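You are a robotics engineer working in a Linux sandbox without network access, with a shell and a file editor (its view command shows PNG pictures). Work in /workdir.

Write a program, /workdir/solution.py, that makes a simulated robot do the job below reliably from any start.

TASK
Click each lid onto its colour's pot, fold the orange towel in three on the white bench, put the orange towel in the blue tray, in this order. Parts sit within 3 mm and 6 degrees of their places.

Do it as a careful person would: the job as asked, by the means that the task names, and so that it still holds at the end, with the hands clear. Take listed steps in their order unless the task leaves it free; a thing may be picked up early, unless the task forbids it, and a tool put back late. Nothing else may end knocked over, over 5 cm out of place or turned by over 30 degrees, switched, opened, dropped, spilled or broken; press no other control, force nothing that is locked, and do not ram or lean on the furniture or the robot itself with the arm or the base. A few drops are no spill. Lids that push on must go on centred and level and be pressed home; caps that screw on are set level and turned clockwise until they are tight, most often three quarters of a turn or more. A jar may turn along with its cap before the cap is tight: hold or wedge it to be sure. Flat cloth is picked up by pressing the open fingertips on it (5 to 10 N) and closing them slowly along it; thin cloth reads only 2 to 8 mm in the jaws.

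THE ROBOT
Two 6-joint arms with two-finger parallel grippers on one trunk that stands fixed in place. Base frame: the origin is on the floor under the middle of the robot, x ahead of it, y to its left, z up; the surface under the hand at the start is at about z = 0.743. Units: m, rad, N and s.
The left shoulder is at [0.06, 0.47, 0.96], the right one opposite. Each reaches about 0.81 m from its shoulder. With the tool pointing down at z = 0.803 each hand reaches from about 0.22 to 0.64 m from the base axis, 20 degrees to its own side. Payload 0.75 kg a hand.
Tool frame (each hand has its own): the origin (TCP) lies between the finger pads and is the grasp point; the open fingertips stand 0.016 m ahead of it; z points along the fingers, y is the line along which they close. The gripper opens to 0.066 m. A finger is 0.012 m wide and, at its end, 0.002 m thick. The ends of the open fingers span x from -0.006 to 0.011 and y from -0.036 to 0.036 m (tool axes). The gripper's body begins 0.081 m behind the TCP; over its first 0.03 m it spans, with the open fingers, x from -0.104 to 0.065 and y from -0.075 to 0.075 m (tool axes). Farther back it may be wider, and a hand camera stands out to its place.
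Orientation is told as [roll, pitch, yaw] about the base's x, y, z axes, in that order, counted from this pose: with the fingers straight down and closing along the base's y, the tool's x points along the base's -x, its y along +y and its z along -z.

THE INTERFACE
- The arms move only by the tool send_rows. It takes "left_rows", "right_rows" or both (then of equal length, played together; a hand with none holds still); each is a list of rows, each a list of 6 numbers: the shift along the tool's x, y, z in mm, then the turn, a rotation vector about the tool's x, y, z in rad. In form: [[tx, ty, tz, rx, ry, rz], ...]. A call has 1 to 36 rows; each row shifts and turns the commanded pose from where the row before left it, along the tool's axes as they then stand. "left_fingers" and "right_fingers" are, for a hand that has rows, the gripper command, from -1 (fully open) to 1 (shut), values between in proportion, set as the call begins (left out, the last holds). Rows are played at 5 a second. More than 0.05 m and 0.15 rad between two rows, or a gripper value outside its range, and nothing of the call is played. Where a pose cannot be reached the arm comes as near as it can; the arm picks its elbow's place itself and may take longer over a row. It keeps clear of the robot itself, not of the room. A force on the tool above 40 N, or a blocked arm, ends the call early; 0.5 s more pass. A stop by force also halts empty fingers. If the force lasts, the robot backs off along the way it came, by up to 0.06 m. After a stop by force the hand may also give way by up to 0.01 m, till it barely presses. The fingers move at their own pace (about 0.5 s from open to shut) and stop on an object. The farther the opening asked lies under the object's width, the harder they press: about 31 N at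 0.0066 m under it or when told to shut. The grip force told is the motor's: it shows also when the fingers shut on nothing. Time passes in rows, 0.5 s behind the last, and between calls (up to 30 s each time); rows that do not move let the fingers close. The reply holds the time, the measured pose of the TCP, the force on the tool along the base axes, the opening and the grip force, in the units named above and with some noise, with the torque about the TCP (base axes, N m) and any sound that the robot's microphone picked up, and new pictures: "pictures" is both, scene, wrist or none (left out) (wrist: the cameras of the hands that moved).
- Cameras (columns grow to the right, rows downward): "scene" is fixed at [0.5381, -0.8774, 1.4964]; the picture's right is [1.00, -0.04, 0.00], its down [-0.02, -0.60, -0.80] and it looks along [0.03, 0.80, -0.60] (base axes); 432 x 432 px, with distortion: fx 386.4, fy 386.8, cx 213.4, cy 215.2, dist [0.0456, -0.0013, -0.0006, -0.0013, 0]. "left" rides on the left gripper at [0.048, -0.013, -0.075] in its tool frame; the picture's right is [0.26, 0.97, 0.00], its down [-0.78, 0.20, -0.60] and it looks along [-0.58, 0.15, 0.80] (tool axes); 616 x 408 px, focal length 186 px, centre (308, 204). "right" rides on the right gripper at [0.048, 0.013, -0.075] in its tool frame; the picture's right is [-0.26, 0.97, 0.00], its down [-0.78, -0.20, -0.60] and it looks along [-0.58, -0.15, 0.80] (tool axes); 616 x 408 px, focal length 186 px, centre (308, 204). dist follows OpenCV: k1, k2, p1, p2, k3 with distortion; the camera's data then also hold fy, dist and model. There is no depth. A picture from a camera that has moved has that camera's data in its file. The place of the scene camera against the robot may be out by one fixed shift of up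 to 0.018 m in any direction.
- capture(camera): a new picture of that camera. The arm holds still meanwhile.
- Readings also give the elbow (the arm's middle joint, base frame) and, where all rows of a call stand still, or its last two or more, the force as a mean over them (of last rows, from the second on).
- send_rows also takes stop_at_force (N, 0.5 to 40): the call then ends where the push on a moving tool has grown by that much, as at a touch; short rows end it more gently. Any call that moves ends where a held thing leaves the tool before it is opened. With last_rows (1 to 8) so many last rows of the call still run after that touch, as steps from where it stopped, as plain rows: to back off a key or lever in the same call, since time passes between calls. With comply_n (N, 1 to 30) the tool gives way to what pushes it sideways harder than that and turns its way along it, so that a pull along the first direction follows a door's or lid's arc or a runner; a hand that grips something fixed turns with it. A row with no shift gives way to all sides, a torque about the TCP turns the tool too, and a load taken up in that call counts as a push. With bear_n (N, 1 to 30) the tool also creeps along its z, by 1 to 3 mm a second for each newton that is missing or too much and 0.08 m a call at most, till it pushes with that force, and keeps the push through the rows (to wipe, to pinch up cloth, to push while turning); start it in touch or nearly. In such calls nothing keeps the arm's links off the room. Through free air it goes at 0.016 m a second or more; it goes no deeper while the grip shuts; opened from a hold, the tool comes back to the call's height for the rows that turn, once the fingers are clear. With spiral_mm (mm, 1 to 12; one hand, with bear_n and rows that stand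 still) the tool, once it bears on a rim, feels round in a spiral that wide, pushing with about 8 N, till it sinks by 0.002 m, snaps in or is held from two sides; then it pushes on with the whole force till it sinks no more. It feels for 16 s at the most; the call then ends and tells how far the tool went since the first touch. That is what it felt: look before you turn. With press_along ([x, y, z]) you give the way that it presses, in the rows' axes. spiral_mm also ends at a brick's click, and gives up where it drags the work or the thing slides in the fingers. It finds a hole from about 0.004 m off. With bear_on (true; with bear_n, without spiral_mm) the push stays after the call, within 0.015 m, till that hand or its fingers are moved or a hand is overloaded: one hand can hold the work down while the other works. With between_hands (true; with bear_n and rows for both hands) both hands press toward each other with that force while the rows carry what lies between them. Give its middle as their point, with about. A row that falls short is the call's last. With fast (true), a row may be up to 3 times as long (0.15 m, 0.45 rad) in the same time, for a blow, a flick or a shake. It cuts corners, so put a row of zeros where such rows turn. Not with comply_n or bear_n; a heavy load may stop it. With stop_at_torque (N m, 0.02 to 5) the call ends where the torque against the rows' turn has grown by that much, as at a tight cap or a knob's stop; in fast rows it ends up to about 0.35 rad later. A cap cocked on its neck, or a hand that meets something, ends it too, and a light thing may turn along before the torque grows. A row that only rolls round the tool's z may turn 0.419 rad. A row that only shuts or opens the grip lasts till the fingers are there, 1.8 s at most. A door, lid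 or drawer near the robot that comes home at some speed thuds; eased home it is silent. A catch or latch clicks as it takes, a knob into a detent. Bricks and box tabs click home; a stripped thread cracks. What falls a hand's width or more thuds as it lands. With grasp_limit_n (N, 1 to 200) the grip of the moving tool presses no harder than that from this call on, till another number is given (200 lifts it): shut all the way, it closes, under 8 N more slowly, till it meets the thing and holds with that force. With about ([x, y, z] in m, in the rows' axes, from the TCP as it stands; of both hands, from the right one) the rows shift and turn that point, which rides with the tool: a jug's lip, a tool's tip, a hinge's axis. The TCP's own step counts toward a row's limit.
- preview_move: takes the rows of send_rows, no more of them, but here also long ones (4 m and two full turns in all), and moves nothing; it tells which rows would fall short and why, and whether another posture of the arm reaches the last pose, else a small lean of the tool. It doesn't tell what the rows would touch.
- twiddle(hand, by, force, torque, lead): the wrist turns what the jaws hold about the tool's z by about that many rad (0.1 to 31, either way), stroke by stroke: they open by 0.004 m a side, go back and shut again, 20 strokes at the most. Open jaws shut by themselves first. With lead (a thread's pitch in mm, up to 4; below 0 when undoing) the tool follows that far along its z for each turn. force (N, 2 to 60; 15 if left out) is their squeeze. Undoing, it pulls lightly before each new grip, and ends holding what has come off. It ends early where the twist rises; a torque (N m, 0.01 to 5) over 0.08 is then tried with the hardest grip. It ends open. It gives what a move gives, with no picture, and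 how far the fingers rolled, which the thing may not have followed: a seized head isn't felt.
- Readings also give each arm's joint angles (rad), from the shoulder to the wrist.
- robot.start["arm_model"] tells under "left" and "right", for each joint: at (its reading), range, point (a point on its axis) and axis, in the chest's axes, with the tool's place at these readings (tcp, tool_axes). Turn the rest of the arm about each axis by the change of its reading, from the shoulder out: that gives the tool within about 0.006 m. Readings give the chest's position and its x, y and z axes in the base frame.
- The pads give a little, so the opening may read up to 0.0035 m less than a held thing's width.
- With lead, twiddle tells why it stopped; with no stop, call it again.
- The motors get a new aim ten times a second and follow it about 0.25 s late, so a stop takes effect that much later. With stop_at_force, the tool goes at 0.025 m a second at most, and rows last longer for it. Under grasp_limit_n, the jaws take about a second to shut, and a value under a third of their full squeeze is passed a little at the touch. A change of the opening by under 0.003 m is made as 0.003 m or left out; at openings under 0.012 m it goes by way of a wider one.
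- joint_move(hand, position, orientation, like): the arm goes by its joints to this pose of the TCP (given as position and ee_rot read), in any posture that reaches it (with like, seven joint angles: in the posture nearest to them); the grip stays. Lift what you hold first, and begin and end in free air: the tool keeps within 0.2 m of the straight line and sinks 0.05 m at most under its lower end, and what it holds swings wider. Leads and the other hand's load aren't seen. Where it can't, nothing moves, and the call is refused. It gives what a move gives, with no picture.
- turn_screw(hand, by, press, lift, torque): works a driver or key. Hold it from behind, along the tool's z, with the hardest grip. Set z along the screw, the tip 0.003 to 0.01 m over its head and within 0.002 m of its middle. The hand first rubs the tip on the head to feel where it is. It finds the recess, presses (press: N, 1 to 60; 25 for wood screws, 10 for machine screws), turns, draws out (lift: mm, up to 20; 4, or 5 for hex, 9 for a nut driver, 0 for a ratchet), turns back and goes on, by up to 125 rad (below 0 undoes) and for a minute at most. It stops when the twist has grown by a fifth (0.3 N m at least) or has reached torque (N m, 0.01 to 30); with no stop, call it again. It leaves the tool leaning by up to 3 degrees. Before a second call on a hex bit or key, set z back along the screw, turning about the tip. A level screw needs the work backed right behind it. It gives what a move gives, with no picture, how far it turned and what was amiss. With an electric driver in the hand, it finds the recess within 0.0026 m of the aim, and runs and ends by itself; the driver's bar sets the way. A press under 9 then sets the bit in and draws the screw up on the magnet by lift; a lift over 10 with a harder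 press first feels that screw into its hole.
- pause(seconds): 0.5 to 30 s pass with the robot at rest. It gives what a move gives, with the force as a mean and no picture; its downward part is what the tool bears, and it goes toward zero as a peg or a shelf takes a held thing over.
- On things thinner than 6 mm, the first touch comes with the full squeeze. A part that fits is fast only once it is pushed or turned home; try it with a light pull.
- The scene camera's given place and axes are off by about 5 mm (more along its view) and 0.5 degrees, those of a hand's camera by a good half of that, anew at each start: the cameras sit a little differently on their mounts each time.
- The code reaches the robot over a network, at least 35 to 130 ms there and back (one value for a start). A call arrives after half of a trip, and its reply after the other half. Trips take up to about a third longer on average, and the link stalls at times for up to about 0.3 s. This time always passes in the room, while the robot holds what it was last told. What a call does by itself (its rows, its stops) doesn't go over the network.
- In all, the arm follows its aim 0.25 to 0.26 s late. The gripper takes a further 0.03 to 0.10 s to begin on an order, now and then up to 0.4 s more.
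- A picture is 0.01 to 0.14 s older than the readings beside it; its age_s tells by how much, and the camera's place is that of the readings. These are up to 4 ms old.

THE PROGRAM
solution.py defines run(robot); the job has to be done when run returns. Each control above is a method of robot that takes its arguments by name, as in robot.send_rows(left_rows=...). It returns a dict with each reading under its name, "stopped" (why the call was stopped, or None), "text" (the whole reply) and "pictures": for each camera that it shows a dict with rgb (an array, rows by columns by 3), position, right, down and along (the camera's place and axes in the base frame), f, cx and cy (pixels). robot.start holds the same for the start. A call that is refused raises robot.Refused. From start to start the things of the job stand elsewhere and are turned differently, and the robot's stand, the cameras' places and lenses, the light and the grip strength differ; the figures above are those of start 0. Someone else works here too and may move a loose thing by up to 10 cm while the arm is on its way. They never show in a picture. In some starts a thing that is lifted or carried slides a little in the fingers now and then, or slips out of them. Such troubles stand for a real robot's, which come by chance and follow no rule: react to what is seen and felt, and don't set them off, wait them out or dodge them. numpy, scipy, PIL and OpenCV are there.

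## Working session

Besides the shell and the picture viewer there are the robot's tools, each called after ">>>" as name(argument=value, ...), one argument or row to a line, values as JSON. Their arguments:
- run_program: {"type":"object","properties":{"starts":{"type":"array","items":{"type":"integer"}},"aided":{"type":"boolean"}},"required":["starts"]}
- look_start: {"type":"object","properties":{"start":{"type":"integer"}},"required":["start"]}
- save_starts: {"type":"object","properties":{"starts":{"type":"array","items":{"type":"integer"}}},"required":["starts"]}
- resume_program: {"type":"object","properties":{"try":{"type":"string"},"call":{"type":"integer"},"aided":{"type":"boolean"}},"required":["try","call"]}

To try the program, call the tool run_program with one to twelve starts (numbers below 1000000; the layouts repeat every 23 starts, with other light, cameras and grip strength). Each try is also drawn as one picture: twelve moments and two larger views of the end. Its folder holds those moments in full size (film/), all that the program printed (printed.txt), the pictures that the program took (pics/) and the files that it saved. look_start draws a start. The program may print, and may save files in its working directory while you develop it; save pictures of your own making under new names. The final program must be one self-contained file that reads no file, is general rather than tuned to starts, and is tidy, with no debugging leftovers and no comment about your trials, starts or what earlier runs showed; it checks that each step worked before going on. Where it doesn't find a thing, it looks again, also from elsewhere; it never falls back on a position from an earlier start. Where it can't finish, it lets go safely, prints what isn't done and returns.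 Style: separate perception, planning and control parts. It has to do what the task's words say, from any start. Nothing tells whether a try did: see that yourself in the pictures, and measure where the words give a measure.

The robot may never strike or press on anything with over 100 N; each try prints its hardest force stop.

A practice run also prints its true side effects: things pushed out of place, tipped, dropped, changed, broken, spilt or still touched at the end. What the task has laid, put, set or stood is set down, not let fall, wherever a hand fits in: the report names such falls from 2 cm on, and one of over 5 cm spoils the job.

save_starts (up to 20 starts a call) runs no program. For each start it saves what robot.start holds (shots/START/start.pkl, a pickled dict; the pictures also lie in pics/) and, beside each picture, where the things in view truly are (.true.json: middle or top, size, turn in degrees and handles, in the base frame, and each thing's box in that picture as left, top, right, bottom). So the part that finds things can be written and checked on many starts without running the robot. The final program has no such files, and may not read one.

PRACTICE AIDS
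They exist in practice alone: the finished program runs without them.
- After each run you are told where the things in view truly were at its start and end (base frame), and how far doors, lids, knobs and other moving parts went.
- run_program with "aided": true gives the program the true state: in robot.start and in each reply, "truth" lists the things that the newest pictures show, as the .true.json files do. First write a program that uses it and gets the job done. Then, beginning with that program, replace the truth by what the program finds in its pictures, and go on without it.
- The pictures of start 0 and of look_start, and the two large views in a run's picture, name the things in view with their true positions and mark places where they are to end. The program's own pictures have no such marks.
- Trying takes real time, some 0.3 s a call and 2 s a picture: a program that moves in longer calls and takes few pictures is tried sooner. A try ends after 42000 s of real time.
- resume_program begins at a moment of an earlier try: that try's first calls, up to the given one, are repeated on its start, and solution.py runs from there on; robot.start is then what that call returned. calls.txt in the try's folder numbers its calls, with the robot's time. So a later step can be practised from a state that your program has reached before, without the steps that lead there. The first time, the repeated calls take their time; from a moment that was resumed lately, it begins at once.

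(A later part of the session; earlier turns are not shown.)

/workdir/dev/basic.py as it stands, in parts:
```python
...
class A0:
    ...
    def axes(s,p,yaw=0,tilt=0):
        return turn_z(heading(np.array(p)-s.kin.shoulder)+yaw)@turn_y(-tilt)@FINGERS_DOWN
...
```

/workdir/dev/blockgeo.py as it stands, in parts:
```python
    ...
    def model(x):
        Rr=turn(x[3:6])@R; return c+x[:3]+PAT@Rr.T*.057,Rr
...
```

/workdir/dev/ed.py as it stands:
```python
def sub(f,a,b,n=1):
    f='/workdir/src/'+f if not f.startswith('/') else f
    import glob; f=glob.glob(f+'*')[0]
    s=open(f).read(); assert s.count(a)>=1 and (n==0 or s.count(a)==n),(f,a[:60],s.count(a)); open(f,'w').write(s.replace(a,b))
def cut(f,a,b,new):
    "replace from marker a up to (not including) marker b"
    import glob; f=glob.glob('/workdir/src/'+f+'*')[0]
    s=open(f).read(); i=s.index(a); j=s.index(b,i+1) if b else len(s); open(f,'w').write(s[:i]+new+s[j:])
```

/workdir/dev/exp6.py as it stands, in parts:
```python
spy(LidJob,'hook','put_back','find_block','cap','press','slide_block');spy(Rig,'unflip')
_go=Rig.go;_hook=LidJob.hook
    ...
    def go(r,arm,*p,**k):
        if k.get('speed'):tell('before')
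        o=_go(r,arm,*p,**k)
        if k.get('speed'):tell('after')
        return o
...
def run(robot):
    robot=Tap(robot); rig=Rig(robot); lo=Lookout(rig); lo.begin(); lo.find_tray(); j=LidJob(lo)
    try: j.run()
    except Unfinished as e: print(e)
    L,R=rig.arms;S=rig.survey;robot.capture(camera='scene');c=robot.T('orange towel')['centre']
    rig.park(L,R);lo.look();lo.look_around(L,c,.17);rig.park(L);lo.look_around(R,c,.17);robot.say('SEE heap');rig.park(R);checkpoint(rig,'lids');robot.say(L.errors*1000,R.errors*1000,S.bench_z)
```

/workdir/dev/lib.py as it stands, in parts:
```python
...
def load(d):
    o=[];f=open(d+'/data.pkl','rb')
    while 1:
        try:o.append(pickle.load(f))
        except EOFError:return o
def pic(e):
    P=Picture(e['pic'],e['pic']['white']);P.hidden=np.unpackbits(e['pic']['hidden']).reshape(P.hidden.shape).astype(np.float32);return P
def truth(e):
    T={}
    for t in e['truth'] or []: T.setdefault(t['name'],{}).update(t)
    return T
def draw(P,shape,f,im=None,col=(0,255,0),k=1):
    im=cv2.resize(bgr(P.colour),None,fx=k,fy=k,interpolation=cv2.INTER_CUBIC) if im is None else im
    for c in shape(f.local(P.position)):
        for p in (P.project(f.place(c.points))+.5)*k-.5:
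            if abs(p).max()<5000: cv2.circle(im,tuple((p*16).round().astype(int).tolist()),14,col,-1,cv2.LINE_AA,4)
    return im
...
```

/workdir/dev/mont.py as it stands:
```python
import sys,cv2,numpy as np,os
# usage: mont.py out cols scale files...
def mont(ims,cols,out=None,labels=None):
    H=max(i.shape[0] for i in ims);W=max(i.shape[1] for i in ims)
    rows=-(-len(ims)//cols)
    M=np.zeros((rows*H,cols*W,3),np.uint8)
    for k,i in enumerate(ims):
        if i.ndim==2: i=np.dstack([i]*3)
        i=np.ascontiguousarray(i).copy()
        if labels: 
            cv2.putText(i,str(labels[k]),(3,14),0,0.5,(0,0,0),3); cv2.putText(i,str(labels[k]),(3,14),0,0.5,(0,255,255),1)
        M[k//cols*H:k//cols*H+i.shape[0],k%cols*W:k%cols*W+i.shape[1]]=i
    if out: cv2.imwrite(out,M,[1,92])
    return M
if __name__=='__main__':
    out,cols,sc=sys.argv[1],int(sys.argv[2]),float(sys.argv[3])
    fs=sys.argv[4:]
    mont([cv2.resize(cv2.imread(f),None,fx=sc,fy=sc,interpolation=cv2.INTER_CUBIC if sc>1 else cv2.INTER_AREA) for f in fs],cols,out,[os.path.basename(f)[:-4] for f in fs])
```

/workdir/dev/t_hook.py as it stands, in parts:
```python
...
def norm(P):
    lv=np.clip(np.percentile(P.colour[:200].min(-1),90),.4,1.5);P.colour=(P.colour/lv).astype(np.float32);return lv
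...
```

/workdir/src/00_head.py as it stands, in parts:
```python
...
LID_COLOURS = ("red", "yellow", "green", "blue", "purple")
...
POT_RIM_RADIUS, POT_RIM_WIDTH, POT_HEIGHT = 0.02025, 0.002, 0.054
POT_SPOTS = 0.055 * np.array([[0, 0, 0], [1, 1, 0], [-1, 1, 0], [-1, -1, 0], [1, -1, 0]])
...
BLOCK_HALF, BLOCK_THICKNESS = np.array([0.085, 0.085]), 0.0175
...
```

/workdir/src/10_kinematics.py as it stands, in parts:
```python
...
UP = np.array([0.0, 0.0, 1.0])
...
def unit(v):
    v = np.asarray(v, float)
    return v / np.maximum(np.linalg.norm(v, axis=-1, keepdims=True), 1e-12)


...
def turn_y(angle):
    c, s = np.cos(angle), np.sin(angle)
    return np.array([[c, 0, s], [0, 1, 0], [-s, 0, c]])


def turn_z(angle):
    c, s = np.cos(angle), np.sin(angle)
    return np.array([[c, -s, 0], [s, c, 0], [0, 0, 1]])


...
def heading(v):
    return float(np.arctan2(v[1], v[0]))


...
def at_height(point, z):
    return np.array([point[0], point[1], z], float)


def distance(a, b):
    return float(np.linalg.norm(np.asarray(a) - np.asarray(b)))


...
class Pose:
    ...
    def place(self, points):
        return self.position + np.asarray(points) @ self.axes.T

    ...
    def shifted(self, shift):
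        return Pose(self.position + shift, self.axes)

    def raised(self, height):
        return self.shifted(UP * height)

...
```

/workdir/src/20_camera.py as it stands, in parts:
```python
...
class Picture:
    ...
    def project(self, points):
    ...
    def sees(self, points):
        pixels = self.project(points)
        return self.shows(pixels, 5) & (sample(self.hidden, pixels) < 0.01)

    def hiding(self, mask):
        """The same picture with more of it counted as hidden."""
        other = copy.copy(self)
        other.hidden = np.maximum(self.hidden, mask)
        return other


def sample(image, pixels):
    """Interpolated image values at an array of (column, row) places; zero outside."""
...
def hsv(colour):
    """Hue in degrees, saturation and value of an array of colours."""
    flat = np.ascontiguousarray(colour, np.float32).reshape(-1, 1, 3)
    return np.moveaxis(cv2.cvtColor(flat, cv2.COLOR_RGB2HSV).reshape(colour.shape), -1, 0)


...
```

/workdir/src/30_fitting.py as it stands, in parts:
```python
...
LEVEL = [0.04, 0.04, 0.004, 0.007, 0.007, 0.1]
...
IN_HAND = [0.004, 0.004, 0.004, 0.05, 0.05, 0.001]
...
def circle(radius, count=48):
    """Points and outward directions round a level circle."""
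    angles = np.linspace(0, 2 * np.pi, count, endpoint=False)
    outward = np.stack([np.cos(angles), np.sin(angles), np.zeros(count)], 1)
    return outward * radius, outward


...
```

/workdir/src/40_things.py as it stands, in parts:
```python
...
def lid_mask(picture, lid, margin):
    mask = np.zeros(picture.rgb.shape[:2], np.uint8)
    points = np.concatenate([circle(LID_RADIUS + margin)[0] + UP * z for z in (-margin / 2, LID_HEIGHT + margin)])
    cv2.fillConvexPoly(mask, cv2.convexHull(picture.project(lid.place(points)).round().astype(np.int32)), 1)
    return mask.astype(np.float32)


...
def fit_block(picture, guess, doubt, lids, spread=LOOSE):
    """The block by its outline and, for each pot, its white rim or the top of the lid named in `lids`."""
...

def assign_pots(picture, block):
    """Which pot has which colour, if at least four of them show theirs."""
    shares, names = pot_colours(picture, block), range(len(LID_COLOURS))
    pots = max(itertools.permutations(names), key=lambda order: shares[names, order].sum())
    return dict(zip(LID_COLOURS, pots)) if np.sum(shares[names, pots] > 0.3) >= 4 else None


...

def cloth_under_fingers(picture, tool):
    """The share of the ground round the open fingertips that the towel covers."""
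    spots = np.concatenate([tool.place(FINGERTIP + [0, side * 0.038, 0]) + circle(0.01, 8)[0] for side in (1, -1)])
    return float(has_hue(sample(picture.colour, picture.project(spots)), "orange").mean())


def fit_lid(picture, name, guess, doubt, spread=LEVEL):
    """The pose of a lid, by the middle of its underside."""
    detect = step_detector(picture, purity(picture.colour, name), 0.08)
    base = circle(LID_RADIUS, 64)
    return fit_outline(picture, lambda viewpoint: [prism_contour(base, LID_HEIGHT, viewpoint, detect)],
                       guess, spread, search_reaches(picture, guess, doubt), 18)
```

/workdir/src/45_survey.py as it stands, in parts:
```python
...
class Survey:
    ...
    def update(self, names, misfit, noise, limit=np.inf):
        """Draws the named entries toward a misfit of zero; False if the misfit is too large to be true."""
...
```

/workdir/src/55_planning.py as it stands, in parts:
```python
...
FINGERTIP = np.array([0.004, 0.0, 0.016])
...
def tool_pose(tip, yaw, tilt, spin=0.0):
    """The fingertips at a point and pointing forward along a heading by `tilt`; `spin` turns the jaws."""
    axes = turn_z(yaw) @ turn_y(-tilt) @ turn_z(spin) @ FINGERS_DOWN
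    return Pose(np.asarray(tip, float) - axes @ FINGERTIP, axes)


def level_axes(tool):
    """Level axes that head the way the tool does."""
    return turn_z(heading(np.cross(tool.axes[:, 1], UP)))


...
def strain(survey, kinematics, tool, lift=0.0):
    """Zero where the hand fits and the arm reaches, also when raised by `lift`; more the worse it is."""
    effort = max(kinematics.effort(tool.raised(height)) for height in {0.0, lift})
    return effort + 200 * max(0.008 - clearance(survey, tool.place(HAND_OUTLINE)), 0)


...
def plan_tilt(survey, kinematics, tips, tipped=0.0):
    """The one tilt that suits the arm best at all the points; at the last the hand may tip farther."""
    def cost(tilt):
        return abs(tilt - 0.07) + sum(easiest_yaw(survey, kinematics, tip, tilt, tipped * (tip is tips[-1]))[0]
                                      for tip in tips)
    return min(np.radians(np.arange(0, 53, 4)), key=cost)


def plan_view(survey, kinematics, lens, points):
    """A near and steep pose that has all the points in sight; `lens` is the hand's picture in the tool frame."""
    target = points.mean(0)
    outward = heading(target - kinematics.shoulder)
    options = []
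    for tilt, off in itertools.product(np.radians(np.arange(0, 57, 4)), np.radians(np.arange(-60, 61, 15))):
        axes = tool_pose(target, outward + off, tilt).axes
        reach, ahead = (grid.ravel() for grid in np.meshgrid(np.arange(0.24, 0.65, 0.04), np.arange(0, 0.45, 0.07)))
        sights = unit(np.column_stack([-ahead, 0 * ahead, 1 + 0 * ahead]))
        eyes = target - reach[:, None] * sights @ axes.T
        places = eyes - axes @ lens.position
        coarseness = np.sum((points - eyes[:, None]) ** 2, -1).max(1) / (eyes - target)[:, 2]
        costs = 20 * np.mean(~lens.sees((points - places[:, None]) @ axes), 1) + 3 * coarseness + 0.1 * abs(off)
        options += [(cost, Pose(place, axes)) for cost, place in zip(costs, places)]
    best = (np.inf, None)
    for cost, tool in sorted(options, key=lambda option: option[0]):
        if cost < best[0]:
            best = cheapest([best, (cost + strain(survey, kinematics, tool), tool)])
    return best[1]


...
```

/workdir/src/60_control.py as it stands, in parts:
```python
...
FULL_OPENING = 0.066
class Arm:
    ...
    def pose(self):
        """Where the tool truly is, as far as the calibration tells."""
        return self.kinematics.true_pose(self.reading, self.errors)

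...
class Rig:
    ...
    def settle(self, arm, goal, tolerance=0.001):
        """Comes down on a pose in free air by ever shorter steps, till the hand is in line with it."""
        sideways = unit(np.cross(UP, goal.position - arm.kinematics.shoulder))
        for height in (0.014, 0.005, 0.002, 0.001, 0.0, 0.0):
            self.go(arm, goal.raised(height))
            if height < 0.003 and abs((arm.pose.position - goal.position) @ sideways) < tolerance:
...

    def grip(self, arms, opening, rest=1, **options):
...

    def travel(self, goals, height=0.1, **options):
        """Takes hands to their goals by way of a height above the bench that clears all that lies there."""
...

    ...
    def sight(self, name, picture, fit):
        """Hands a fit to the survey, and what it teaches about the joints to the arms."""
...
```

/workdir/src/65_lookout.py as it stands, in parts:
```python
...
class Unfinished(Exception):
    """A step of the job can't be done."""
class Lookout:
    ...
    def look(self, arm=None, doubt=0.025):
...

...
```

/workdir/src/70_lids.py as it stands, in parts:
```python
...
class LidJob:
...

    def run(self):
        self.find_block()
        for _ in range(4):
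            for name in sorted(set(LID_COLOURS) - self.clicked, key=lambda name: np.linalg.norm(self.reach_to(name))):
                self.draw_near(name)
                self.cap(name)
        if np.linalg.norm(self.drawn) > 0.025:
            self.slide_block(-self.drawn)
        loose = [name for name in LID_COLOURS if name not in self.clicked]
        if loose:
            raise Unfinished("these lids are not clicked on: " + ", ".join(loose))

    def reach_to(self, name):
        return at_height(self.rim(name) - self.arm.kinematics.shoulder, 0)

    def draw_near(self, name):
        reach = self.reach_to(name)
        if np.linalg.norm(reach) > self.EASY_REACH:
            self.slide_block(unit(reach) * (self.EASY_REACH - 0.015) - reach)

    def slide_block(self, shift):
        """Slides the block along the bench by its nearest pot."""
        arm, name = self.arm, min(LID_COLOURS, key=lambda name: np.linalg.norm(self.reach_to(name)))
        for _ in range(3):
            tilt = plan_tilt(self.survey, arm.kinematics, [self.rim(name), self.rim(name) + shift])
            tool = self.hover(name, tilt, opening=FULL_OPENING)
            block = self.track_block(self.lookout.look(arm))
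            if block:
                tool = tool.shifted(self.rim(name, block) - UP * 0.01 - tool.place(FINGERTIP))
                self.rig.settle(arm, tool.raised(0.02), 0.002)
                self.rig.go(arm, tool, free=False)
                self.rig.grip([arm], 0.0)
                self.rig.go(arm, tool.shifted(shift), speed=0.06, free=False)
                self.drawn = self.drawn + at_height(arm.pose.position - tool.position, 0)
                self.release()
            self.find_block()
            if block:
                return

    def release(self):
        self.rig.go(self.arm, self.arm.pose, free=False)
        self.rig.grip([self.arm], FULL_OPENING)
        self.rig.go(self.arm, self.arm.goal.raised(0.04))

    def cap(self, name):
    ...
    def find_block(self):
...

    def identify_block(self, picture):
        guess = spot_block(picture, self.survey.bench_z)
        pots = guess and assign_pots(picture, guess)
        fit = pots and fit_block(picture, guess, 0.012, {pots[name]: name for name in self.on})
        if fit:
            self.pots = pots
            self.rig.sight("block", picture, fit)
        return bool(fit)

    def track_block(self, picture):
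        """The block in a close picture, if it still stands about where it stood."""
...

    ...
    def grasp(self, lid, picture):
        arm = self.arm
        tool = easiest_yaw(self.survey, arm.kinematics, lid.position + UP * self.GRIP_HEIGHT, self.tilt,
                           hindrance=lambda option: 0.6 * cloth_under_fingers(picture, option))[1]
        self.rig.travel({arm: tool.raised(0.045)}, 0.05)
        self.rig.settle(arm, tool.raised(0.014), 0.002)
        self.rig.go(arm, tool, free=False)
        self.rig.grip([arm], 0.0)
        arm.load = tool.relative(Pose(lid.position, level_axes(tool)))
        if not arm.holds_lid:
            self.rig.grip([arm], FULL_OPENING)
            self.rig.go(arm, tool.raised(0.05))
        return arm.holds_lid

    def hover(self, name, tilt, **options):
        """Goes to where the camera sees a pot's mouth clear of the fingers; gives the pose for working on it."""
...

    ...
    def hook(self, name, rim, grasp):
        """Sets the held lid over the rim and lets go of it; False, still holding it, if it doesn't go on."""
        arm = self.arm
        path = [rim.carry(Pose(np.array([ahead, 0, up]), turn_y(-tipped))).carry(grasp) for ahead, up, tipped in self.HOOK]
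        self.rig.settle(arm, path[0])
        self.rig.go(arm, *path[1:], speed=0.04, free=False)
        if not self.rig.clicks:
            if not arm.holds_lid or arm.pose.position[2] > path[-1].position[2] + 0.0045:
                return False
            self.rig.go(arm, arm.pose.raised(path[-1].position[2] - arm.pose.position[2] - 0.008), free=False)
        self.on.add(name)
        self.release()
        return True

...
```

```bash
cd /workdir/dev; python - <<'E'
from ed import *
cut('40','def cloth_under_fingers','def fit_lid','''def clutter_under_fingers(picture, tool):
    """The share of the ground round the open fingertips that shows something other than the bench."""
    spots = np.concatenate([tool.place(FINGERTIP + [0, side * 0.041, 0]) + circle(0.009, 8)[0] for side in (1, -1)])
    _, saturation, value = hsv(sample(picture.colour, picture.project(spots)))
    return float(np.mean(picture.sees(spots) & ((saturation > 0.25) | (value < 0.35))))


''')
sub('40','def assign_pots','''def shows_rim(picture, block, pot):
    """Whether a pot's white rim can be seen, so that it has no lid on."""
    rings = [circle(radius, 24)[0] for radius in POT_RIM_RADIUS + np.linspace(-0.0015, 0.0015, 5)]
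    centre = at_height(POT_SPOTS[pot], POT_HEIGHT)
    rim, inside = (sample(picture.colour, picture.project(block.place(centre + points))).min(-1)
                   for points in (np.array(rings), circle(0.015, 24)[0]))
    return np.mean(rim.max(0) > inside + 0.15) > 0.5


def assign_pots''')
cut('70','    def run(self)','    def release','''    def run(self):
        self.find_block()
        for _ in range(4):
            for name in self.waiting():
                if np.linalg.norm(self.reach_to(name)) > self.EASY_REACH and name not in self.on:
                    self.draw_block_near(name)
                self.cap(name)
            self.find_block()
            if not self.waiting():
                break
        self.push_block_back()
        if self.waiting():
            raise Unfinished("these lids are not clicked on: " + ", ".join(self.waiting()))

    def reach_to(self, name):
        return at_height(self.rim(name) - self.arm.kinematics.shoulder, 0)

    def waiting(self):
        """The colours that are still to be done, the nearest pot first."""
        return sorted(set(LID_COLOURS) - self.clicked, key=lambda name: np.linalg.norm(self.reach_to(name)))

    def draw_block_near(self, name):
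        """Takes an open pot and slides the block by it till the farthest pot is within easy reach."""
        arm, reach = self.arm, self.reach_to(self.waiting()[-1])
        shift = unit(reach) * (self.EASY_REACH - 0.02) - reach
        tool = self.hover(name, plan_tilt(self.survey, arm.kinematics, [self.rim(name), self.rim(name) + shift]),
                          opening=FULL_OPENING)
        block = self.track_block(self.lookout.look(arm))
        if not block:
            return self.find_block()
        tool = tool.shifted(self.rim(name, block) - UP * 0.012 - tool.place(FINGERTIP))
        self.rig.settle(arm, tool.raised(0.02), 0.002)
        self.rig.go(arm, tool, free=False)
        self.rig.grip([arm], 0.0)
        self.rig.go(arm, tool.shifted(shift), speed=0.06, free=False)
        self.release()
        self.find_block()
        self.drawn = self.drawn + at_height(self.survey.pose("block").position - block.position, 0)

    def push_block_back(self):
        """Pushes the block back to where it stood, with both fingertips against one of its sides."""
        arm = self.arm
        for _ in range(3):
            if np.linalg.norm(self.drawn) < 0.025:
                return
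            block = self.survey.pose("block")
            way = max(np.concatenate([block.axes.T[:2], -block.axes.T[:2]]), key=lambda axis: axis @ self.drawn)
            tips = [block.position + UP * 0.008 + way * (ahead - BLOCK_HALF[0]) for ahead in (-0.022, way @ self.drawn - 0.005)]
            first, last = plan_push(self.survey, arm.kinematics, tips)
            self.rig.travel({arm: first.raised(0.05)}, opening=0.05)
            self.rig.settle(arm, first, 0.003)
            self.rig.go(arm, last, speed=0.06, free=False)
            self.rig.go(arm, last.shifted(-0.02 * way))
            self.find_block()
            self.drawn = self.drawn + at_height(self.survey.pose("block").position - block.position, 0)

''')
sub('70','key=lambda axis: axis @ self.drawn)','key=lambda axis: -axis @ self.drawn)')
sub('70','way @ self.drawn - 0.005','-way @ self.drawn - 0.005')
sub('55','def plan_view','''def plan_push(survey, kinematics, tips):
    """Poses that take the fingertips, pointing forward, from one place to another."""
    options = [[tool_pose(tip, heading(tips[1] - tips[0]), tilt) for tip in tips] for tilt in np.radians(np.arange(20, 46, 5))]
    return min(options, key=lambda tools: sum(strain(survey, kinematics, tool) for tool in tools))


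def plan_view''')
sub('70','0.6 * cloth_under_fingers','0.6 * clutter_under_fingers')
sub('70','''            self.rig.sight("block", picture, fit)
        return bool(fit)''','''            self.rig.sight("block", picture, fit)
            self.on -= {name for name in self.on if shows_rim(picture, fit, pots[name])}
            self.clicked &= self.on
        return bool(fit)''')
cut('70','        self.rig.go(arm, *path[1:]','        self.on.add','''        self.rig.go(arm, path[1].raised(-0.001), free=False)
        lag = 0.002 + np.clip(arm.pose.position[2] - path[1].position[2], 0, 0.004)
        self.rig.go(arm, *[pose.raised(-lag) for pose in path[1:]], speed=0.04, free=False)
        if not self.rig.clicks:
            self.rig.go(arm, arm.pose.raised(path[-1].position[2] - arm.pose.position[2] - 0.01), free=False)
        if not (self.rig.clicks or arm.holds_lid and arm.pose.position[2] < path[-1].position[2] + 0.0055):
            return False
''')
sub('/workdir/dev/exp6.py',"'slide_block'","'draw_block_near','push_block_back'")
E
cat > t.py <<'E'
from lib import *
for s in (4,7,19,5,22):
  for e in load(f'../runs/016_start{s}'):
    if e['cam']!='left':continue
    T=truth(e);P=pic(e)
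    if 'paint pot block' not in T or P.position[2]<.93:continue
    b=T['paint pot block'];B=Pose(np.array(b['centre'])-UP*.027,turn_z(np.radians(b['yaw'])));R=B.place(POT_SPOTS+UP*.049)
    if not P.sees(R).all():continue
    lids={k:c for c in LID_COLOURS for k in range(5) if c+' pot lid' in T and distance(T[c+' pot lid']['centre'],R[k])<.01}
    f=fit_block(P,B,.012,lids)
    print(s,e['n'],round(distance(P.position,B.position),2),f and ''.join('-ok'[0] if shows_rim(P,f,k)==(k not in lids) else ('L' if k in lids else 'O') for k in range(5)),len(lids),end=' | ')
E
python t.py
```

```text
4 3 0.55 ----- 0 | 4 8 0.55 ----- 0 | 4 10 0.31 ----- 0 | 4 91 0.32 ----- 2 | 4 92 0.32 ----- 2 | 4 118 0.32 ----- 3 | 4 123 0.31 ----- 3 | 4 137 0.36 ----- 2 | 4 181 0.36 ----- 3 | 4 255 0.31 ----- 4 | 4 260 0.64 ----- 4 | 7 11 0.32 ----- 0 | 7 74 0.32 ----- 2 | 7 137 0.36 ----- 3 | 7 190 0.36 ----- 4 | 7 245 0.32 ----- 5 | 7 250 0.54 ----- 5 | 19 3 0.52 ----- 0 | 19 9 0.52 ----- 0 | 19 11 0.31 ----- 0 | 19 117 0.31 ----- 3 | 19 149 0.22 ----- 4 | 19 161 0.36 ----- 4 | 19 192 0.22 ----- 5 | 19 204 0.32 ----- 5 | 19 209 0.65 ---L- 5 | 5 3 0.45 None 0 | 5 8 0.45 ----- 0 | 5 10 0.36 ----- 0 | 5 11 0.36 ----- 0 | 22 12 0.36 ----- 0 | 22 164 0.66 ----- 5 | 
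```

```bash
cd /workdir
cat src/*.py dev/trace.py dev/exp6.py > solution.py; python -c "import solution"
```

```text
(no output)
```

>>> run_program(
  starts=[27,30,33,23,36,37,41,44],
  aided=true,
)

```text
start 27: the program ran to its end; ended at 324 s after 251 calls; force stops 0; side effects: none; picture: runs/017_start27/film.png
truly, at the start (base frame, m): paint pot block middle [0.74, 0.383, 0.758], turned 101.0 degrees; purple pot lid middle [0.364, 0.132, 0.739], turned 177.0 degrees; green pot lid middle [0.468, 0.438, 0.739], turned -175.0 degrees; yellow pot lid middle [0.578, 0.199, 0.739], turned -101.0 degrees; red pot lid middle [0.462, 0.213, 0.739], turned -174.0 degrees; blue pot lid middle [0.475, 0.345, 0.739], turned -57.0 degrees; orange towel middle [0.525, -0.005, 0.751], its own corners [[0.447, 0.044, 0.732], [0.526, 0.08, 0.76], [0.601, 0.005, 0.732], [0.458, -0.093, 0.743]], 25% lying open; white bench top [0.595, 0.03, 0.731], turned -94.0 degrees; blue tray top [0.451, -0.331, 0.735], turned -94.0 degrees
truly, at the end (base frame, m): paint pot block middle [0.736, 0.413, 0.758], turned 100.0 degrees; purple pot lid middle [0.691, 0.35, 0.78], turned -148.0 degrees; green pot lid middle [0.672, 0.458, 0.78], turned -145.0 degrees; yellow pot lid middle [0.799, 0.368, 0.78], turned -86.0 degrees; red pot lid middle [0.781, 0.477, 0.78], turned -115.0 degrees; blue pot lid middle [0.736, 0.413, 0.78], turned -51.0 degrees; orange towel middle [0.525, -0.005, 0.751], its own corners [[0.447, 0.044, 0.732], [0.526, 0.08, 0.76], [0.601, 0.005, 0.732], [0.458, -0.093, 0.743]], 25% lying open; white bench top [0.595, 0.03, 0.731], turned -94.0 degrees; blue tray top [0.451, -0.331, 0.735], turned -94.0 degrees; blue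 tray middle [0.451, -0.331, 0.749], turned -94.0 degrees

start 30: the program ran to its end; ended at 286 s after 224 calls; force stops 1, the hardest at 40 N; side effects: none; picture: runs/017_start30/film.png
truly, at the start (base frame, m): paint pot block middle [0.717, 0.225, 0.769], turned -129.0 degrees; purple pot lid middle [0.37, 0.071, 0.75], turned 36.0 degrees; green pot lid middle [0.422, 0.55, 0.75], turned 118.0 degrees; yellow pot lid middle [0.544, 0.142, 0.75], turned -178.0 degrees; red pot lid middle [0.529, 0.332, 0.75], turned -169.0 degrees; blue pot lid middle [0.433, 0.431, 0.75], turned -3.0 degrees; orange towel middle [0.559, -0.036, 0.763], its own corners [[0.465, 0.012, 0.748], [0.552, 0.046, 0.771], [0.608, 0.004, 0.743], [0.517, -0.165, 0.744]], 24% lying open; white bench top [0.605, 0.012, 0.742], turned -97.0 degrees; blue tray top [0.441, -0.34, 0.746], turned -97.0 degrees; blue tray middle [0.441, -0.34, 0.76], turned -97.0 degrees
truly, at the end (base frame, m): paint pot block middle [0.674, 0.205, 0.769], turned -131.0 degrees; purple pot lid middle [0.752, 0.21, 0.792], turned 70.0 degrees; green pot lid middle [0.68, 0.127, 0.792], turned 84.0 degrees; yellow pot lid middle [0.669, 0.283, 0.792], turned -161.0 degrees; red pot lid middle [0.597, 0.2, 0.792], turned -179.0 degrees; blue pot lid middle [0.674, 0.205, 0.792], turned -17.0 degrees; orange towel middle [0.559, -0.036, 0.763], its own corners [[0.465, 0.012, 0.748], [0.552, 0.046, 0.771], [0.608, 0.004, 0.743], [0.517, -0.165, 0.744]], 24% lying open; white bench top [0.605, 0.012, 0.742], turned -97.0 degrees; blue tray top [0.441, -0.34, 0.746], turned -97.0 degrees; blue tray middle [0.441, -0.34, 0.76], turned -97.0 degrees

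start 33: the program ran to its end; ended at 215 s after 178 calls; force stops 0; side effects: none; picture: runs/017_start33/film.png
truly, at the start (base frame, m): paint pot block middle [0.61, 0.273, 0.76], turned -174.0 degrees; purple pot lid middle [0.316, 0.451, 0.741], turned 136.0 degrees; green pot lid middle [0.437, 0.494, 0.741], turned -144.0 degrees; yellow pot lid middle [0.318, 0.134, 0.741], turned -15.0 degrees; red pot lid middle [0.41, 0.237, 0.741], turned 157.0 degrees; blue pot lid middle [0.291, 0.295, 0.741], turned 137.0 degrees; orange towel middle [0.462, -0.019, 0.753], its own corners [[0.37, -0.014, 0.734], [0.481, 0.078, 0.734], [0.536, 0.016, 0.734], [0.443, -0.166, 0.736]], 28% lying open; white bench top [0.571, 0.038, 0.733], turned -92.0 degrees; blue tray top [0.435, -0.326, 0.737], turned -92.0 degrees; blue tray middle [0.435, -0.326, 0.75], turned -92.0 degrees
truly, at the end (base frame, m): paint pot block middle [0.624, 0.268, 0.76], turned -174.0 degrees; purple pot lid middle [0.684, 0.219, 0.782], turned 163.0 degrees; green pot lid middle [0.575, 0.208, 0.782], turned -176.0 degrees; yellow pot lid middle [0.673, 0.329, 0.782], turned 26.0 degrees; red pot lid middle [0.564, 0.317, 0.782], turned 174.0 degrees; blue pot lid middle [0.624, 0.268, 0.782], turned 154.0 degrees; orange towel middle [0.462, -0.019, 0.753], its own corners [[0.37, -0.014, 0.734], [0.481, 0.078, 0.734], [0.536, 0.016, 0.734], [0.443, -0.166, 0.736]], 28% lying open; white bench top [0.571, 0.038, 0.733], turned -92.0 degrees; blue tray top [0.435, -0.326, 0.737], turned -92.0 degrees; blue tray middle [0.435, -0.326, 0.75], turned -92.0 degrees

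start 23: the program ran to its end; ended at 199 s after 156 calls; force stops 0; side effects: none; picture: runs/017_start23/film.png
truly, at the start (base frame, m): paint pot block middle [0.592, 0.523, 0.764], turned -75.0 degrees; purple pot lid middle [0.416, 0.462, 0.745], turned -50.0 degrees; green pot lid middle [0.327, 0.465, 0.745], turned -26.0 degrees; yellow pot lid middle [0.294, 0.317, 0.745], turned -70.0 degrees; red pot lid middle [0.44, 0.262, 0.745], turned -49.0 degrees; blue pot lid middle [0.326, 0.645, 0.745], turned -100.0 degrees; orange towel middle [0.41, 0.078, 0.757], its own corners [[0.346, 0.13, 0.738], [0.428, 0.164, 0.763], [0.502, 0.104, 0.738], [0.349, -0.019, 0.738]], 22% lying open; white bench top [0.574, 0.157, 0.737], turned -89.0 degrees; blue tray top [0.46, -0.215, 0.741], turned -89.0 degrees; blue tray middle [0.46, -0.215, 0.754], turned -89.0 degrees
truly, at the end (base frame, m): paint pot block middle [0.595, 0.523, 0.764], turned -75.0 degrees; purple pot lid middle [0.634, 0.591, 0.786], turned -46.0 degrees; green pot lid middle [0.663, 0.485, 0.786], turned 6.0 degrees; yellow pot lid middle [0.527, 0.562, 0.786], turned -26.0 degrees; red pot lid middle [0.556, 0.456, 0.786], turned -23.0 degrees; blue pot lid middle [0.595, 0.523, 0.786], turned -122.0 degrees; orange towel middle [0.41, 0.078, 0.757], its own corners [[0.346, 0.13, 0.738], [0.428, 0.164, 0.763], [0.502, 0.104, 0.738], [0.349, -0.019, 0.738]], 22% lying open; white bench top [0.574, 0.157, 0.737], turned -89.0 degrees; blue tray top [0.46, -0.215, 0.741], turned -89.0 degrees; blue tray middle [0.46, -0.215, 0.754], turned -89.0 degrees

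start 36: the program ran to its end; ended at 288 s after 226 calls; force stops 0; side effects: none; picture: runs/017_start36/film.png
truly, at the start (base frame, m): paint pot block middle [0.612, 0.447, 0.76], turned 90.0 degrees; purple pot lid middle [0.389, 0.53, 0.741], turned 108.0 degrees; green pot lid middle [0.386, 0.403, 0.741], turned -174.0 degrees; yellow pot lid middle [0.389, 0.633, 0.741], turned -38.0 degrees; red pot lid middle [0.449, 0.264, 0.741], turned -36.0 degrees; blue pot lid middle [0.39, 0.178, 0.741], turned 13.0 degrees; orange towel middle [0.555, 0.093, 0.755], its own corners [[0.452, 0.107, 0.737], [0.526, 0.163, 0.76], [0.636, 0.097, 0.734], [0.511, -0.047, 0.734]], 25% lying open; white bench top [0.593, 0.107, 0.733], turned -96.0 degrees; blue tray top [0.436, -0.249, 0.737], turned -96.0 degrees; blue tray middle [0.436, -0.249, 0.75], turned -96.0 degrees
truly, at the end (base frame, m): paint pot block middle [0.625, 0.445, 0.76], turned 92.0 degrees; purple pot lid middle [0.572, 0.388, 0.782], turned 91.0 degrees; green pot lid middle [0.568, 0.498, 0.782], turned -156.0 degrees; yellow pot lid middle [0.682, 0.392, 0.782], turned -88.0 degrees; red pot lid middle [0.678, 0.502, 0.782], turned 1.0 degrees; blue pot lid middle [0.625, 0.445, 0.782], turned 53.0 degrees; orange towel middle [0.555, 0.093, 0.755], its own corners [[0.452, 0.107, 0.737], [0.526, 0.163, 0.76], [0.636, 0.097, 0.734], [0.511, -0.047, 0.734]], 25% lying open; white bench top [0.593, 0.107, 0.733], turned -96.0 degrees; blue tray top [0.436, -0.249, 0.737], turned -96.0 degrees; blue tray middle [0.436, -0.249, 0.75], turned -96.0 degrees

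start 37: the program ran to its end; ended at 216 s after 180 calls; force stops 0; side effects: none; picture: runs/017_start37/film.png
truly, at the start (base frame, m): paint pot block middle [0.617, 0.424, 0.767], turned 118.0 degrees; purple pot lid middle [0.427, 0.362, 0.748], turned -164.0 degrees; green pot lid middle [0.313, 0.559, 0.748], turned 63.0 degrees; yellow pot lid middle [0.278, 0.185, 0.748], turned 43.0 degrees; red pot lid middle [0.495, 0.213, 0.748], turned 28.0 degrees; blue pot lid middle [0.33, 0.27, 0.748], turned 6.0 degrees; orange towel middle [0.448, 0.033, 0.758], its own corners [[0.365, 0.039, 0.741], [0.481, 0.131, 0.741], [0.535, 0.06, 0.741], [0.418, -0.109, 0.741]], 28% lying open; white bench top [0.565, 0.056, 0.74], turned -90.0 degrees; blue tray top [0.442, -0.313, 0.744], turned -90.0 degrees; blue tray middle [0.442, -0.313, 0.757], turned -90.0 degrees
truly, at the end (base frame, m): paint pot block middle [0.629, 0.423, 0.767], turned 118.0 degrees; purple pot lid middle [0.606, 0.348, 0.789], turned -160.0 degrees; green pot lid middle [0.554, 0.445, 0.789], turned 42.0 degrees; yellow pot lid middle [0.703, 0.401, 0.789], turned 134.0 degrees; red pot lid middle [0.651, 0.497, 0.789], turned 62.0 degrees; blue pot lid middle [0.629, 0.423, 0.789], turned 39.0 degrees; orange towel middle [0.448, 0.033, 0.758], its own corners [[0.365, 0.039, 0.741], [0.481, 0.131, 0.741], [0.535, 0.06, 0.741], [0.418, -0.109, 0.741]], 28% lying open; white bench top [0.565, 0.056, 0.74], turned -90.0 degrees; blue tray top [0.442, -0.313, 0.744], turned -90.0 degrees; blue tray middle [0.442, -0.313, 0.757], turned -90.0 degrees

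start 41: the program ran to its end; ended at 223 s after 180 calls; force stops 0; side effects: none; picture: runs/017_start41/film.png
truly, at the start (base frame, m): paint pot block middle [0.67, 0.473, 0.776], turned -179.0 degrees; purple pot lid middle [0.464, 0.325, 0.757], turned 98.0 degrees; green pot lid middle [0.66, 0.163, 0.757], turned 22.0 degrees; yellow pot lid middle [0.459, 0.241, 0.757], turned -47.0 degrees; red pot lid middle [0.321, 0.252, 0.757], turned 161.0 degrees; blue pot lid middle [0.419, 0.451, 0.757], turned 166.0 degrees; orange towel middle [0.569, 0.026, 0.769], its own corners [[0.481, 0.084, 0.751], [0.629, 0.106, 0.75], [0.648, 0.028, 0.75], [0.503, -0.104, 0.751]], 28% lying open; blue tray top [0.46, -0.304, 0.753], turned -96.0 degrees; blue tray middle [0.46, -0.304, 0.767], turned -96.0 degrees
truly, at the end (base frame, m): paint pot block middle [0.671, 0.473, 0.776], turned -179.0 degrees; purple pot lid middle [0.727, 0.419, 0.798], turned 154.0 degrees; green pot lid middle [0.617, 0.417, 0.798], turned 14.0 degrees; yellow pot lid middle [0.725, 0.529, 0.798], turned 32.0 degrees; red pot lid middle [0.615, 0.527, 0.798], turned -154.0 degrees; blue pot lid middle [0.671, 0.473, 0.798], turned -176.0 degrees; orange towel middle [0.569, 0.026, 0.769], its own corners [[0.481, 0.084, 0.751], [0.629, 0.106, 0.75], [0.648, 0.028, 0.75], [0.503, -0.104, 0.751]], 28% lying open; white bench top [0.617, 0.052, 0.749], turned -96.0 degrees; blue tray top [0.46, -0.304, 0.753], turned -96.0 degrees; blue tray middle [0.46, -0.304, 0.767], turned -96.0 degrees

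start 44: the program ran to its end; ended at 193 s after 150 calls; force stops 0; side effects: none; picture: runs/017_start44/film.png
truly, at the start (base frame, m): paint pot block middle [0.472, 0.354, 0.762], turned 14.0 degrees; purple pot lid middle [0.289, 0.206, 0.743], turned 35.0 degrees; green pot lid middle [0.395, 0.54, 0.743], turned 0.0 degrees; yellow pot lid middle [0.332, 0.079, 0.743], turned 151.0 degrees; red pot lid middle [0.556, 0.105, 0.743], turned 86.0 degrees; blue pot lid middle [0.303, 0.348, 0.743], turned -86.0 degrees; orange towel middle [0.484, 0.031, 0.753], its own corners [[0.389, 0.053, 0.736], [0.529, 0.119, 0.736], [0.569, 0.04, 0.736], [0.459, -0.105, 0.74]], 28% lying open; white bench top [0.581, 0.003, 0.735], turned -93.0 degrees; blue tray top [0.442, -0.36, 0.739], turned -93.0 degrees; blue tray middle [0.442, -0.36, 0.752], turned -93.0 degrees
truly, at the end (base frame, m): paint pot block middle [0.473, 0.354, 0.762], turned 14.0 degrees; purple pot lid middle [0.406, 0.394, 0.784], turned 72.0 degrees; green pot lid middle [0.512, 0.421, 0.784], turned -92.0 degrees; yellow pot lid middle [0.433, 0.287, 0.784], turned 180.0 degrees; red pot lid middle [0.539, 0.314, 0.784], turned 111.0 degrees; blue pot lid middle [0.473, 0.354, 0.784], turned -74.0 degrees; orange towel middle [0.484, 0.031, 0.753], its own corners [[0.389, 0.053, 0.736], [0.529, 0.119, 0.736], [0.569, 0.04, 0.736], [0.459, -0.105, 0.74]], 28% lying open; white bench top [0.581, 0.003, 0.735], turned -93.0 degrees; blue tray top [0.442, -0.36, 0.739], turned -93.0 degrees; blue tray middle [0.442, -0.36, 0.752], turned -93.0 degrees
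```

```bash
cd /workdir; for s in 27 30 33 23 36 37 41 44; do f=runs/017_start$s/log.txt; echo == $s snaps $(grep -c snap $f) fails $(grep -c "hook False" $f) press $(grep -c "> press" $f) caps $(grep -c "> cap" $f); grep -B3 "hook False" $f | grep "before\|after" | sed 's/  */ /g; s/ [0-9]*s / /' | cut -c1-110; grep "reach\|unflip\|pop\|thud\|STOP" $f | cut -c1-100; done; grep -A12 "push_block" runs/017_start30/log.txt | cut -c1-100 | head -6; grep -v "> hook\|< hook True" runs/017_start36/log.txt | sed 's/  */ /g; s/ [0-9]*s / /' | cut -c1-100 | head -44
```

```text
== 27 snaps 5 fails 0 press 5 caps 5
#92 113s STOPPED stopped in row 9 (left hand): the held thing left the tool; the commanded pose is n
#220 269s TEXT left hand out of reach, approached as far as the arm can: row 1 (row 1: joint 2 at it
#223 274s TEXT left hand out of reach, approached as far as the arm can: row 1 (row 1: joint 2 at it
#225 277s TEXT left hand out of reach, approached as far as the arm can: row 2 (row 2: joint 2 at it
== 30 snaps 5 fails 0 press 4 caps 5
#187 233s STOPPED stopped in row 5 (left hand): the force on the tool passed its limit at 40 N (the 
#192 241s TEXT left hand out of reach, approached as far as the arm can: row 11 (row 11: joint 2 at 
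#193 242s TEXT left hand out of reach, approached as far as the arm can: row 1 (row 1: joint 2 at it
#194 243s TEXT left hand out of reach, approached as far as the arm can: row 1 (row 1: joint 2 at it
#195 244s TEXT left hand out of reach, approached as far as the arm can: row 1 (row 1: joint 2 at it
#196 245s TEXT left hand out of reach, approached as far as the arm can: row 1 (row 1: joint 2 at it
#197 246s TEXT left hand out of reach, approached as far as the arm can: row 1 (row 1: joint 2 at it
#198 246s TEXT left hand out of reach, approached as far as the arm can: row 1 (row 1: joint 2 at it
#199 247s TEXT left hand out of reach, approached as far as the arm can: row 1 (row 1: joint 2 at it
#200 248s TEXT left hand out of reach, approached as far as the arm can: row 1 (row 1: joint 2 at it
#204 256s TEXT left hand out of reach, approached as far as the arm can: row 12 (row 12: joint 2 at 
#205 257s TEXT left hand out of reach, approached as far as the arm can: row 1 (row 1: joint 2 at it
#206 258s TEXT left hand out of reach, approached as far as the arm can: row 2 (row 2: joint 2 at it
#207 259s TEXT left hand out of reach, approached as far as the arm can: row 1 (row 1: joint 2 at it
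#208 260s TEXT left hand out of reach, approached as far as the arm can: row 1 (row 1: joint 2 at it
#209 261s TEXT left hand out of reach, approached as far as the arm can: row 1 (row 1: joint 2 at it
#210 262s TEXT left hand out of reach, approached as far as the arm can: row 1 (row 1: joint 2 at it
#211 262s TEXT left hand out of reach, approached as far as the arm can: row 1 (row 1: joint 2 at it
#212 263s TEXT left hand out of reach, approached as far as the arm can: row 1 (row 1: joint 2 at it
== 33 snaps 5 fails 0 press 5 caps 5
== 23 snaps 5 fails 0 press 3 caps 5
== 36 snaps 5 fails 1 press 4 caps 6
#152 before est [-5.9 0.1 -1.6] true [-13. -2. 0.] tilt 11 F [-1. 0. 2.] pot [622. 469.] T23
#154 after est [ 4.7 1.1 -2.1] true [ 0. -1. 0.] tilt 1 F [14. 0. 1.] pot [622. 469.] T12
== 37 snaps 5 fails 0 press 5 caps 5
== 41 snaps 5 fails 0 press 5 caps 5
== 44 snaps 5 fails 0 press 2 caps 5
#182 224s > push_block_back
#187 233s STOPPED stopped in row 5 (left hand): the force on the tool passed its limit at 40 N (the 
#188 234s > find_block
#192 241s TEXT left hand out of reach, approached as far as the arm can: row 11 (row 11: joint 2 at 
#193 242s TEXT left hand out of reach, approached as far as the arm can: row 1 (row 1: joint 2 at it
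#194 243s TEXT left hand out of reach, approached as far as the arm can: row 1 (row 1: joint 2 at it
#8 > find_block
#11 > cap green
#27 before est [-6.5 1.3 -0.9] true [-9. 2. -1.] tilt 11 F [-1. 0. 4.] pot [590. 462.] T14
#29 after est [ -0.4 0.2 -10.8] true [ -1. 0. -11.] tilt 0 F [ 2. -0. 2.] pot [590. 462.] T3
#33 > press green
#42 TEXT heard: snap
#43 > cap purple
#58 before est [-6.2 0.2 -1.4] true [-7. -0. -1.] tilt 11 F [-1. 0. 5.] pot [493. 470.] T14
#60 after est [ 0.4 0. -12. ] true [ 1. 0. -12.] tilt 1 F [-2. -0. 4.] pot [493. 470.] T3
#62 TEXT heard: snap
#64 > cap blue
#80 before est [-7.7 -0.5 -1.7] true [-9. 1. -2.] tilt 13 F [-6. 1. 3.] pot [593. 472.] T13
#82 after est [ 1.2 -0.5 -9.5] true [ 0. 0. -10.] tilt 2 F [ 2. -0. 2.] pot [595. 472.] T2
#86 > press blue
#95 TEXT heard: snap
#96 > cap red
#106 > find_block
#112 > find_block
#118 > find_block
#124 > find_block
#128 > put_back red
#130 > cap yellow
#140 > find_block
#152 before est [-5.9 0.1 -1.6] true [-13. -2. 0.] tilt 11 F [-1. 0. 2.] pot [622. 469.] T23
#154 after est [ 4.7 1.1 -2.1] true [ 0. -1. 0.] tilt 1 F [14. 0. 1.] pot [622. 469.] T12
#155 < hook False
#163 before est [-7.6 -0.6 -1.8] true [-11. -1. -1.] tilt 9 F [-8. 1. 4.] pot [622. 471.] T23
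#165 after est [ 2.7 1. -7.8] true [ 0. 0. -8.] tilt 1 F [16. 1. -3.] pot [624. 471.] T13
#169 > press yellow
#178 TEXT heard: snap
#179 > find_block
#182 > cap red
#198 before est [-10.1 0.9 -1.6] true [-13. -0. -2.] tilt 12 F [-3. -0. 5.] pot [709. 457.] T23
#200 after est [-0.4 0.5 -8.1] true [-1. 0. -8.] tilt 1 F [16. 0. -1.] pot [709. 457.] T12
#204 > press red
#213 TEXT heard: snap
#214 > find_block
#217 > push_block_back
#225 SEE heap
#226 CHECKPOINT lids
#226 [ 8.0588 -2.9618 -17.1306 -37.2323 -15.0874 -14.6287 -7.7777 -0.691 -3.9137] [ -0.1948 3.5596 2
```

```bash
cd /workdir/dev; cat > t.py <<'E'
from lib import *
ims=[]
D={e['n']:e for e in load('../runs/017_start36')}
for n in (106,140,146):
    e=D[n];P=pic(e);T=truth(e);b=T['paint pot block'];B=Pose(np.array(b['centre'])-UP*.027,turn_z(np.radians(b['yaw'])));R=B.place(POT_SPOTS+UP*.049)
    lids={k:c for c in LID_COLOURS for k in range(5) if c+' pot lid' in T and distance(T[c+' pot lid']['centre'],R[k])<.01}
    name='red' if n==106 else 'yellow';l=T[name+' pot lid'];tool=Pose(*e['pose'])
    lid=fit_lid(P,name,Pose(tool.place(FINGERTIP)-UP*.0045,level_axes(tool)@turn_y(-.2)),.007,IN_HAND);P=P.hiding(lid_mask(P,lid,.002))
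    keep={};_f=fit_outline
    def fit_outline(p,shape,*a):
        keep['s']=shape;q=copy.copy(p);q.sees=lambda pts:(keep.update(n=p.sees(pts).sum()),np.zeros(1))[1];return _f(q,shape,*a)
    f=fit_block(P,B,.01,lids,LEVEL);fit_outline=_f
    print(n,f.support,keep['n'],f.position-B.position);ims.append(draw(P,keep['s'],f))
cv2.imwrite('../view/a.jpg',np.hstack(ims))
E
python t.py; ls ../runs/017_start30/film; sed -n '88,95p' ../runs/017_start27/calls.txt;  grep -A3 draw_block ../runs/017_start27/log.txt | cut -c1-100
```

```text
00_0s.png
01_16s.png
02_34s.png
03_58s.png
04_78s.png
05_100s.png
06_118s.png
07_145s.png
08_172s.png
09_215s.png
10_256s.png
11_286s.png
88 107.1 s send_rows
89 108.1 s send_rows
90 109.2 s send_rows
91 110.4 s send_rows
92 113.2 s send_rows
93 114.0 s send_rows
94 115.8 s send_rows
95 117.2 s send_rows
#84 102s > draw_block_near blue
#92 113s STOPPED stopped in row 9 (left hand): the held thing left the tool; the commanded pose is n
#95 117s > find_block
#98 120s > cap blue
--
#161 192s > draw_block_near yellow
#172 207s > find_block
#175 210s > cap yellow
#185 223s > hook yellow Pose[0.715 0.354 0.786] Pose[ 0.001 -0.001  0.027]Traceback (most recent call last):
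  File "/workdir/dev/t.py", line 13, in <module>
    print(n,f.support,keep['n'],f.position-B.position);ims.append(draw(P,keep['s'],f))
                      ~~~~^^^^^
KeyError: 'n'
```

View /workdir/view/a.jpg

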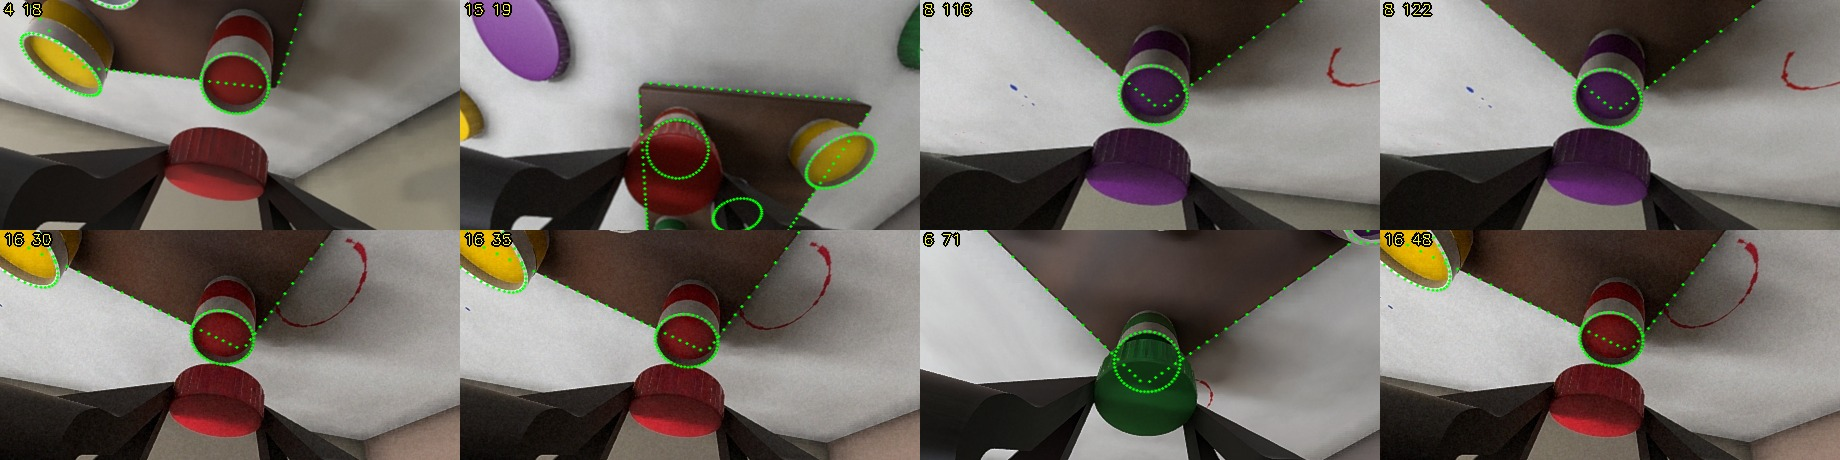

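```bash
cd /workdir/dev; sed -i 's/^    def fit_outline(p,shape,\*a):/    import lib\n    def fo(p,shape,*a):/; s/^    f=fit_block(P,B,.01,lids,LEVEL);fit_outline=_f/    lib.fit_outline=fo;f=fit_block(P,B,.01,lids,LEVEL);lib.fit_outline=_f/' t.py; python t.py && cp t.py t_fit.py
```

```text
106 [ 0  0  0 18 44 18] 86 [0.002 0.    0.   ]
140 [ 8  0  0 44 34 20] 126 [0.002 0.002 0.002]Traceback (most recent call last):
  File "/workdir/dev/t.py", line 5, in <module>
    e=D[n];P=pic(e);T=truth(e);b=T['paint pot block'];B=Pose(np.array(b['centre'])-UP*.027,turn_z(np.radians(b['yaw'])));R=B.place(POT_SPOTS+UP*.049)
      ~^^^
KeyError: 146
```

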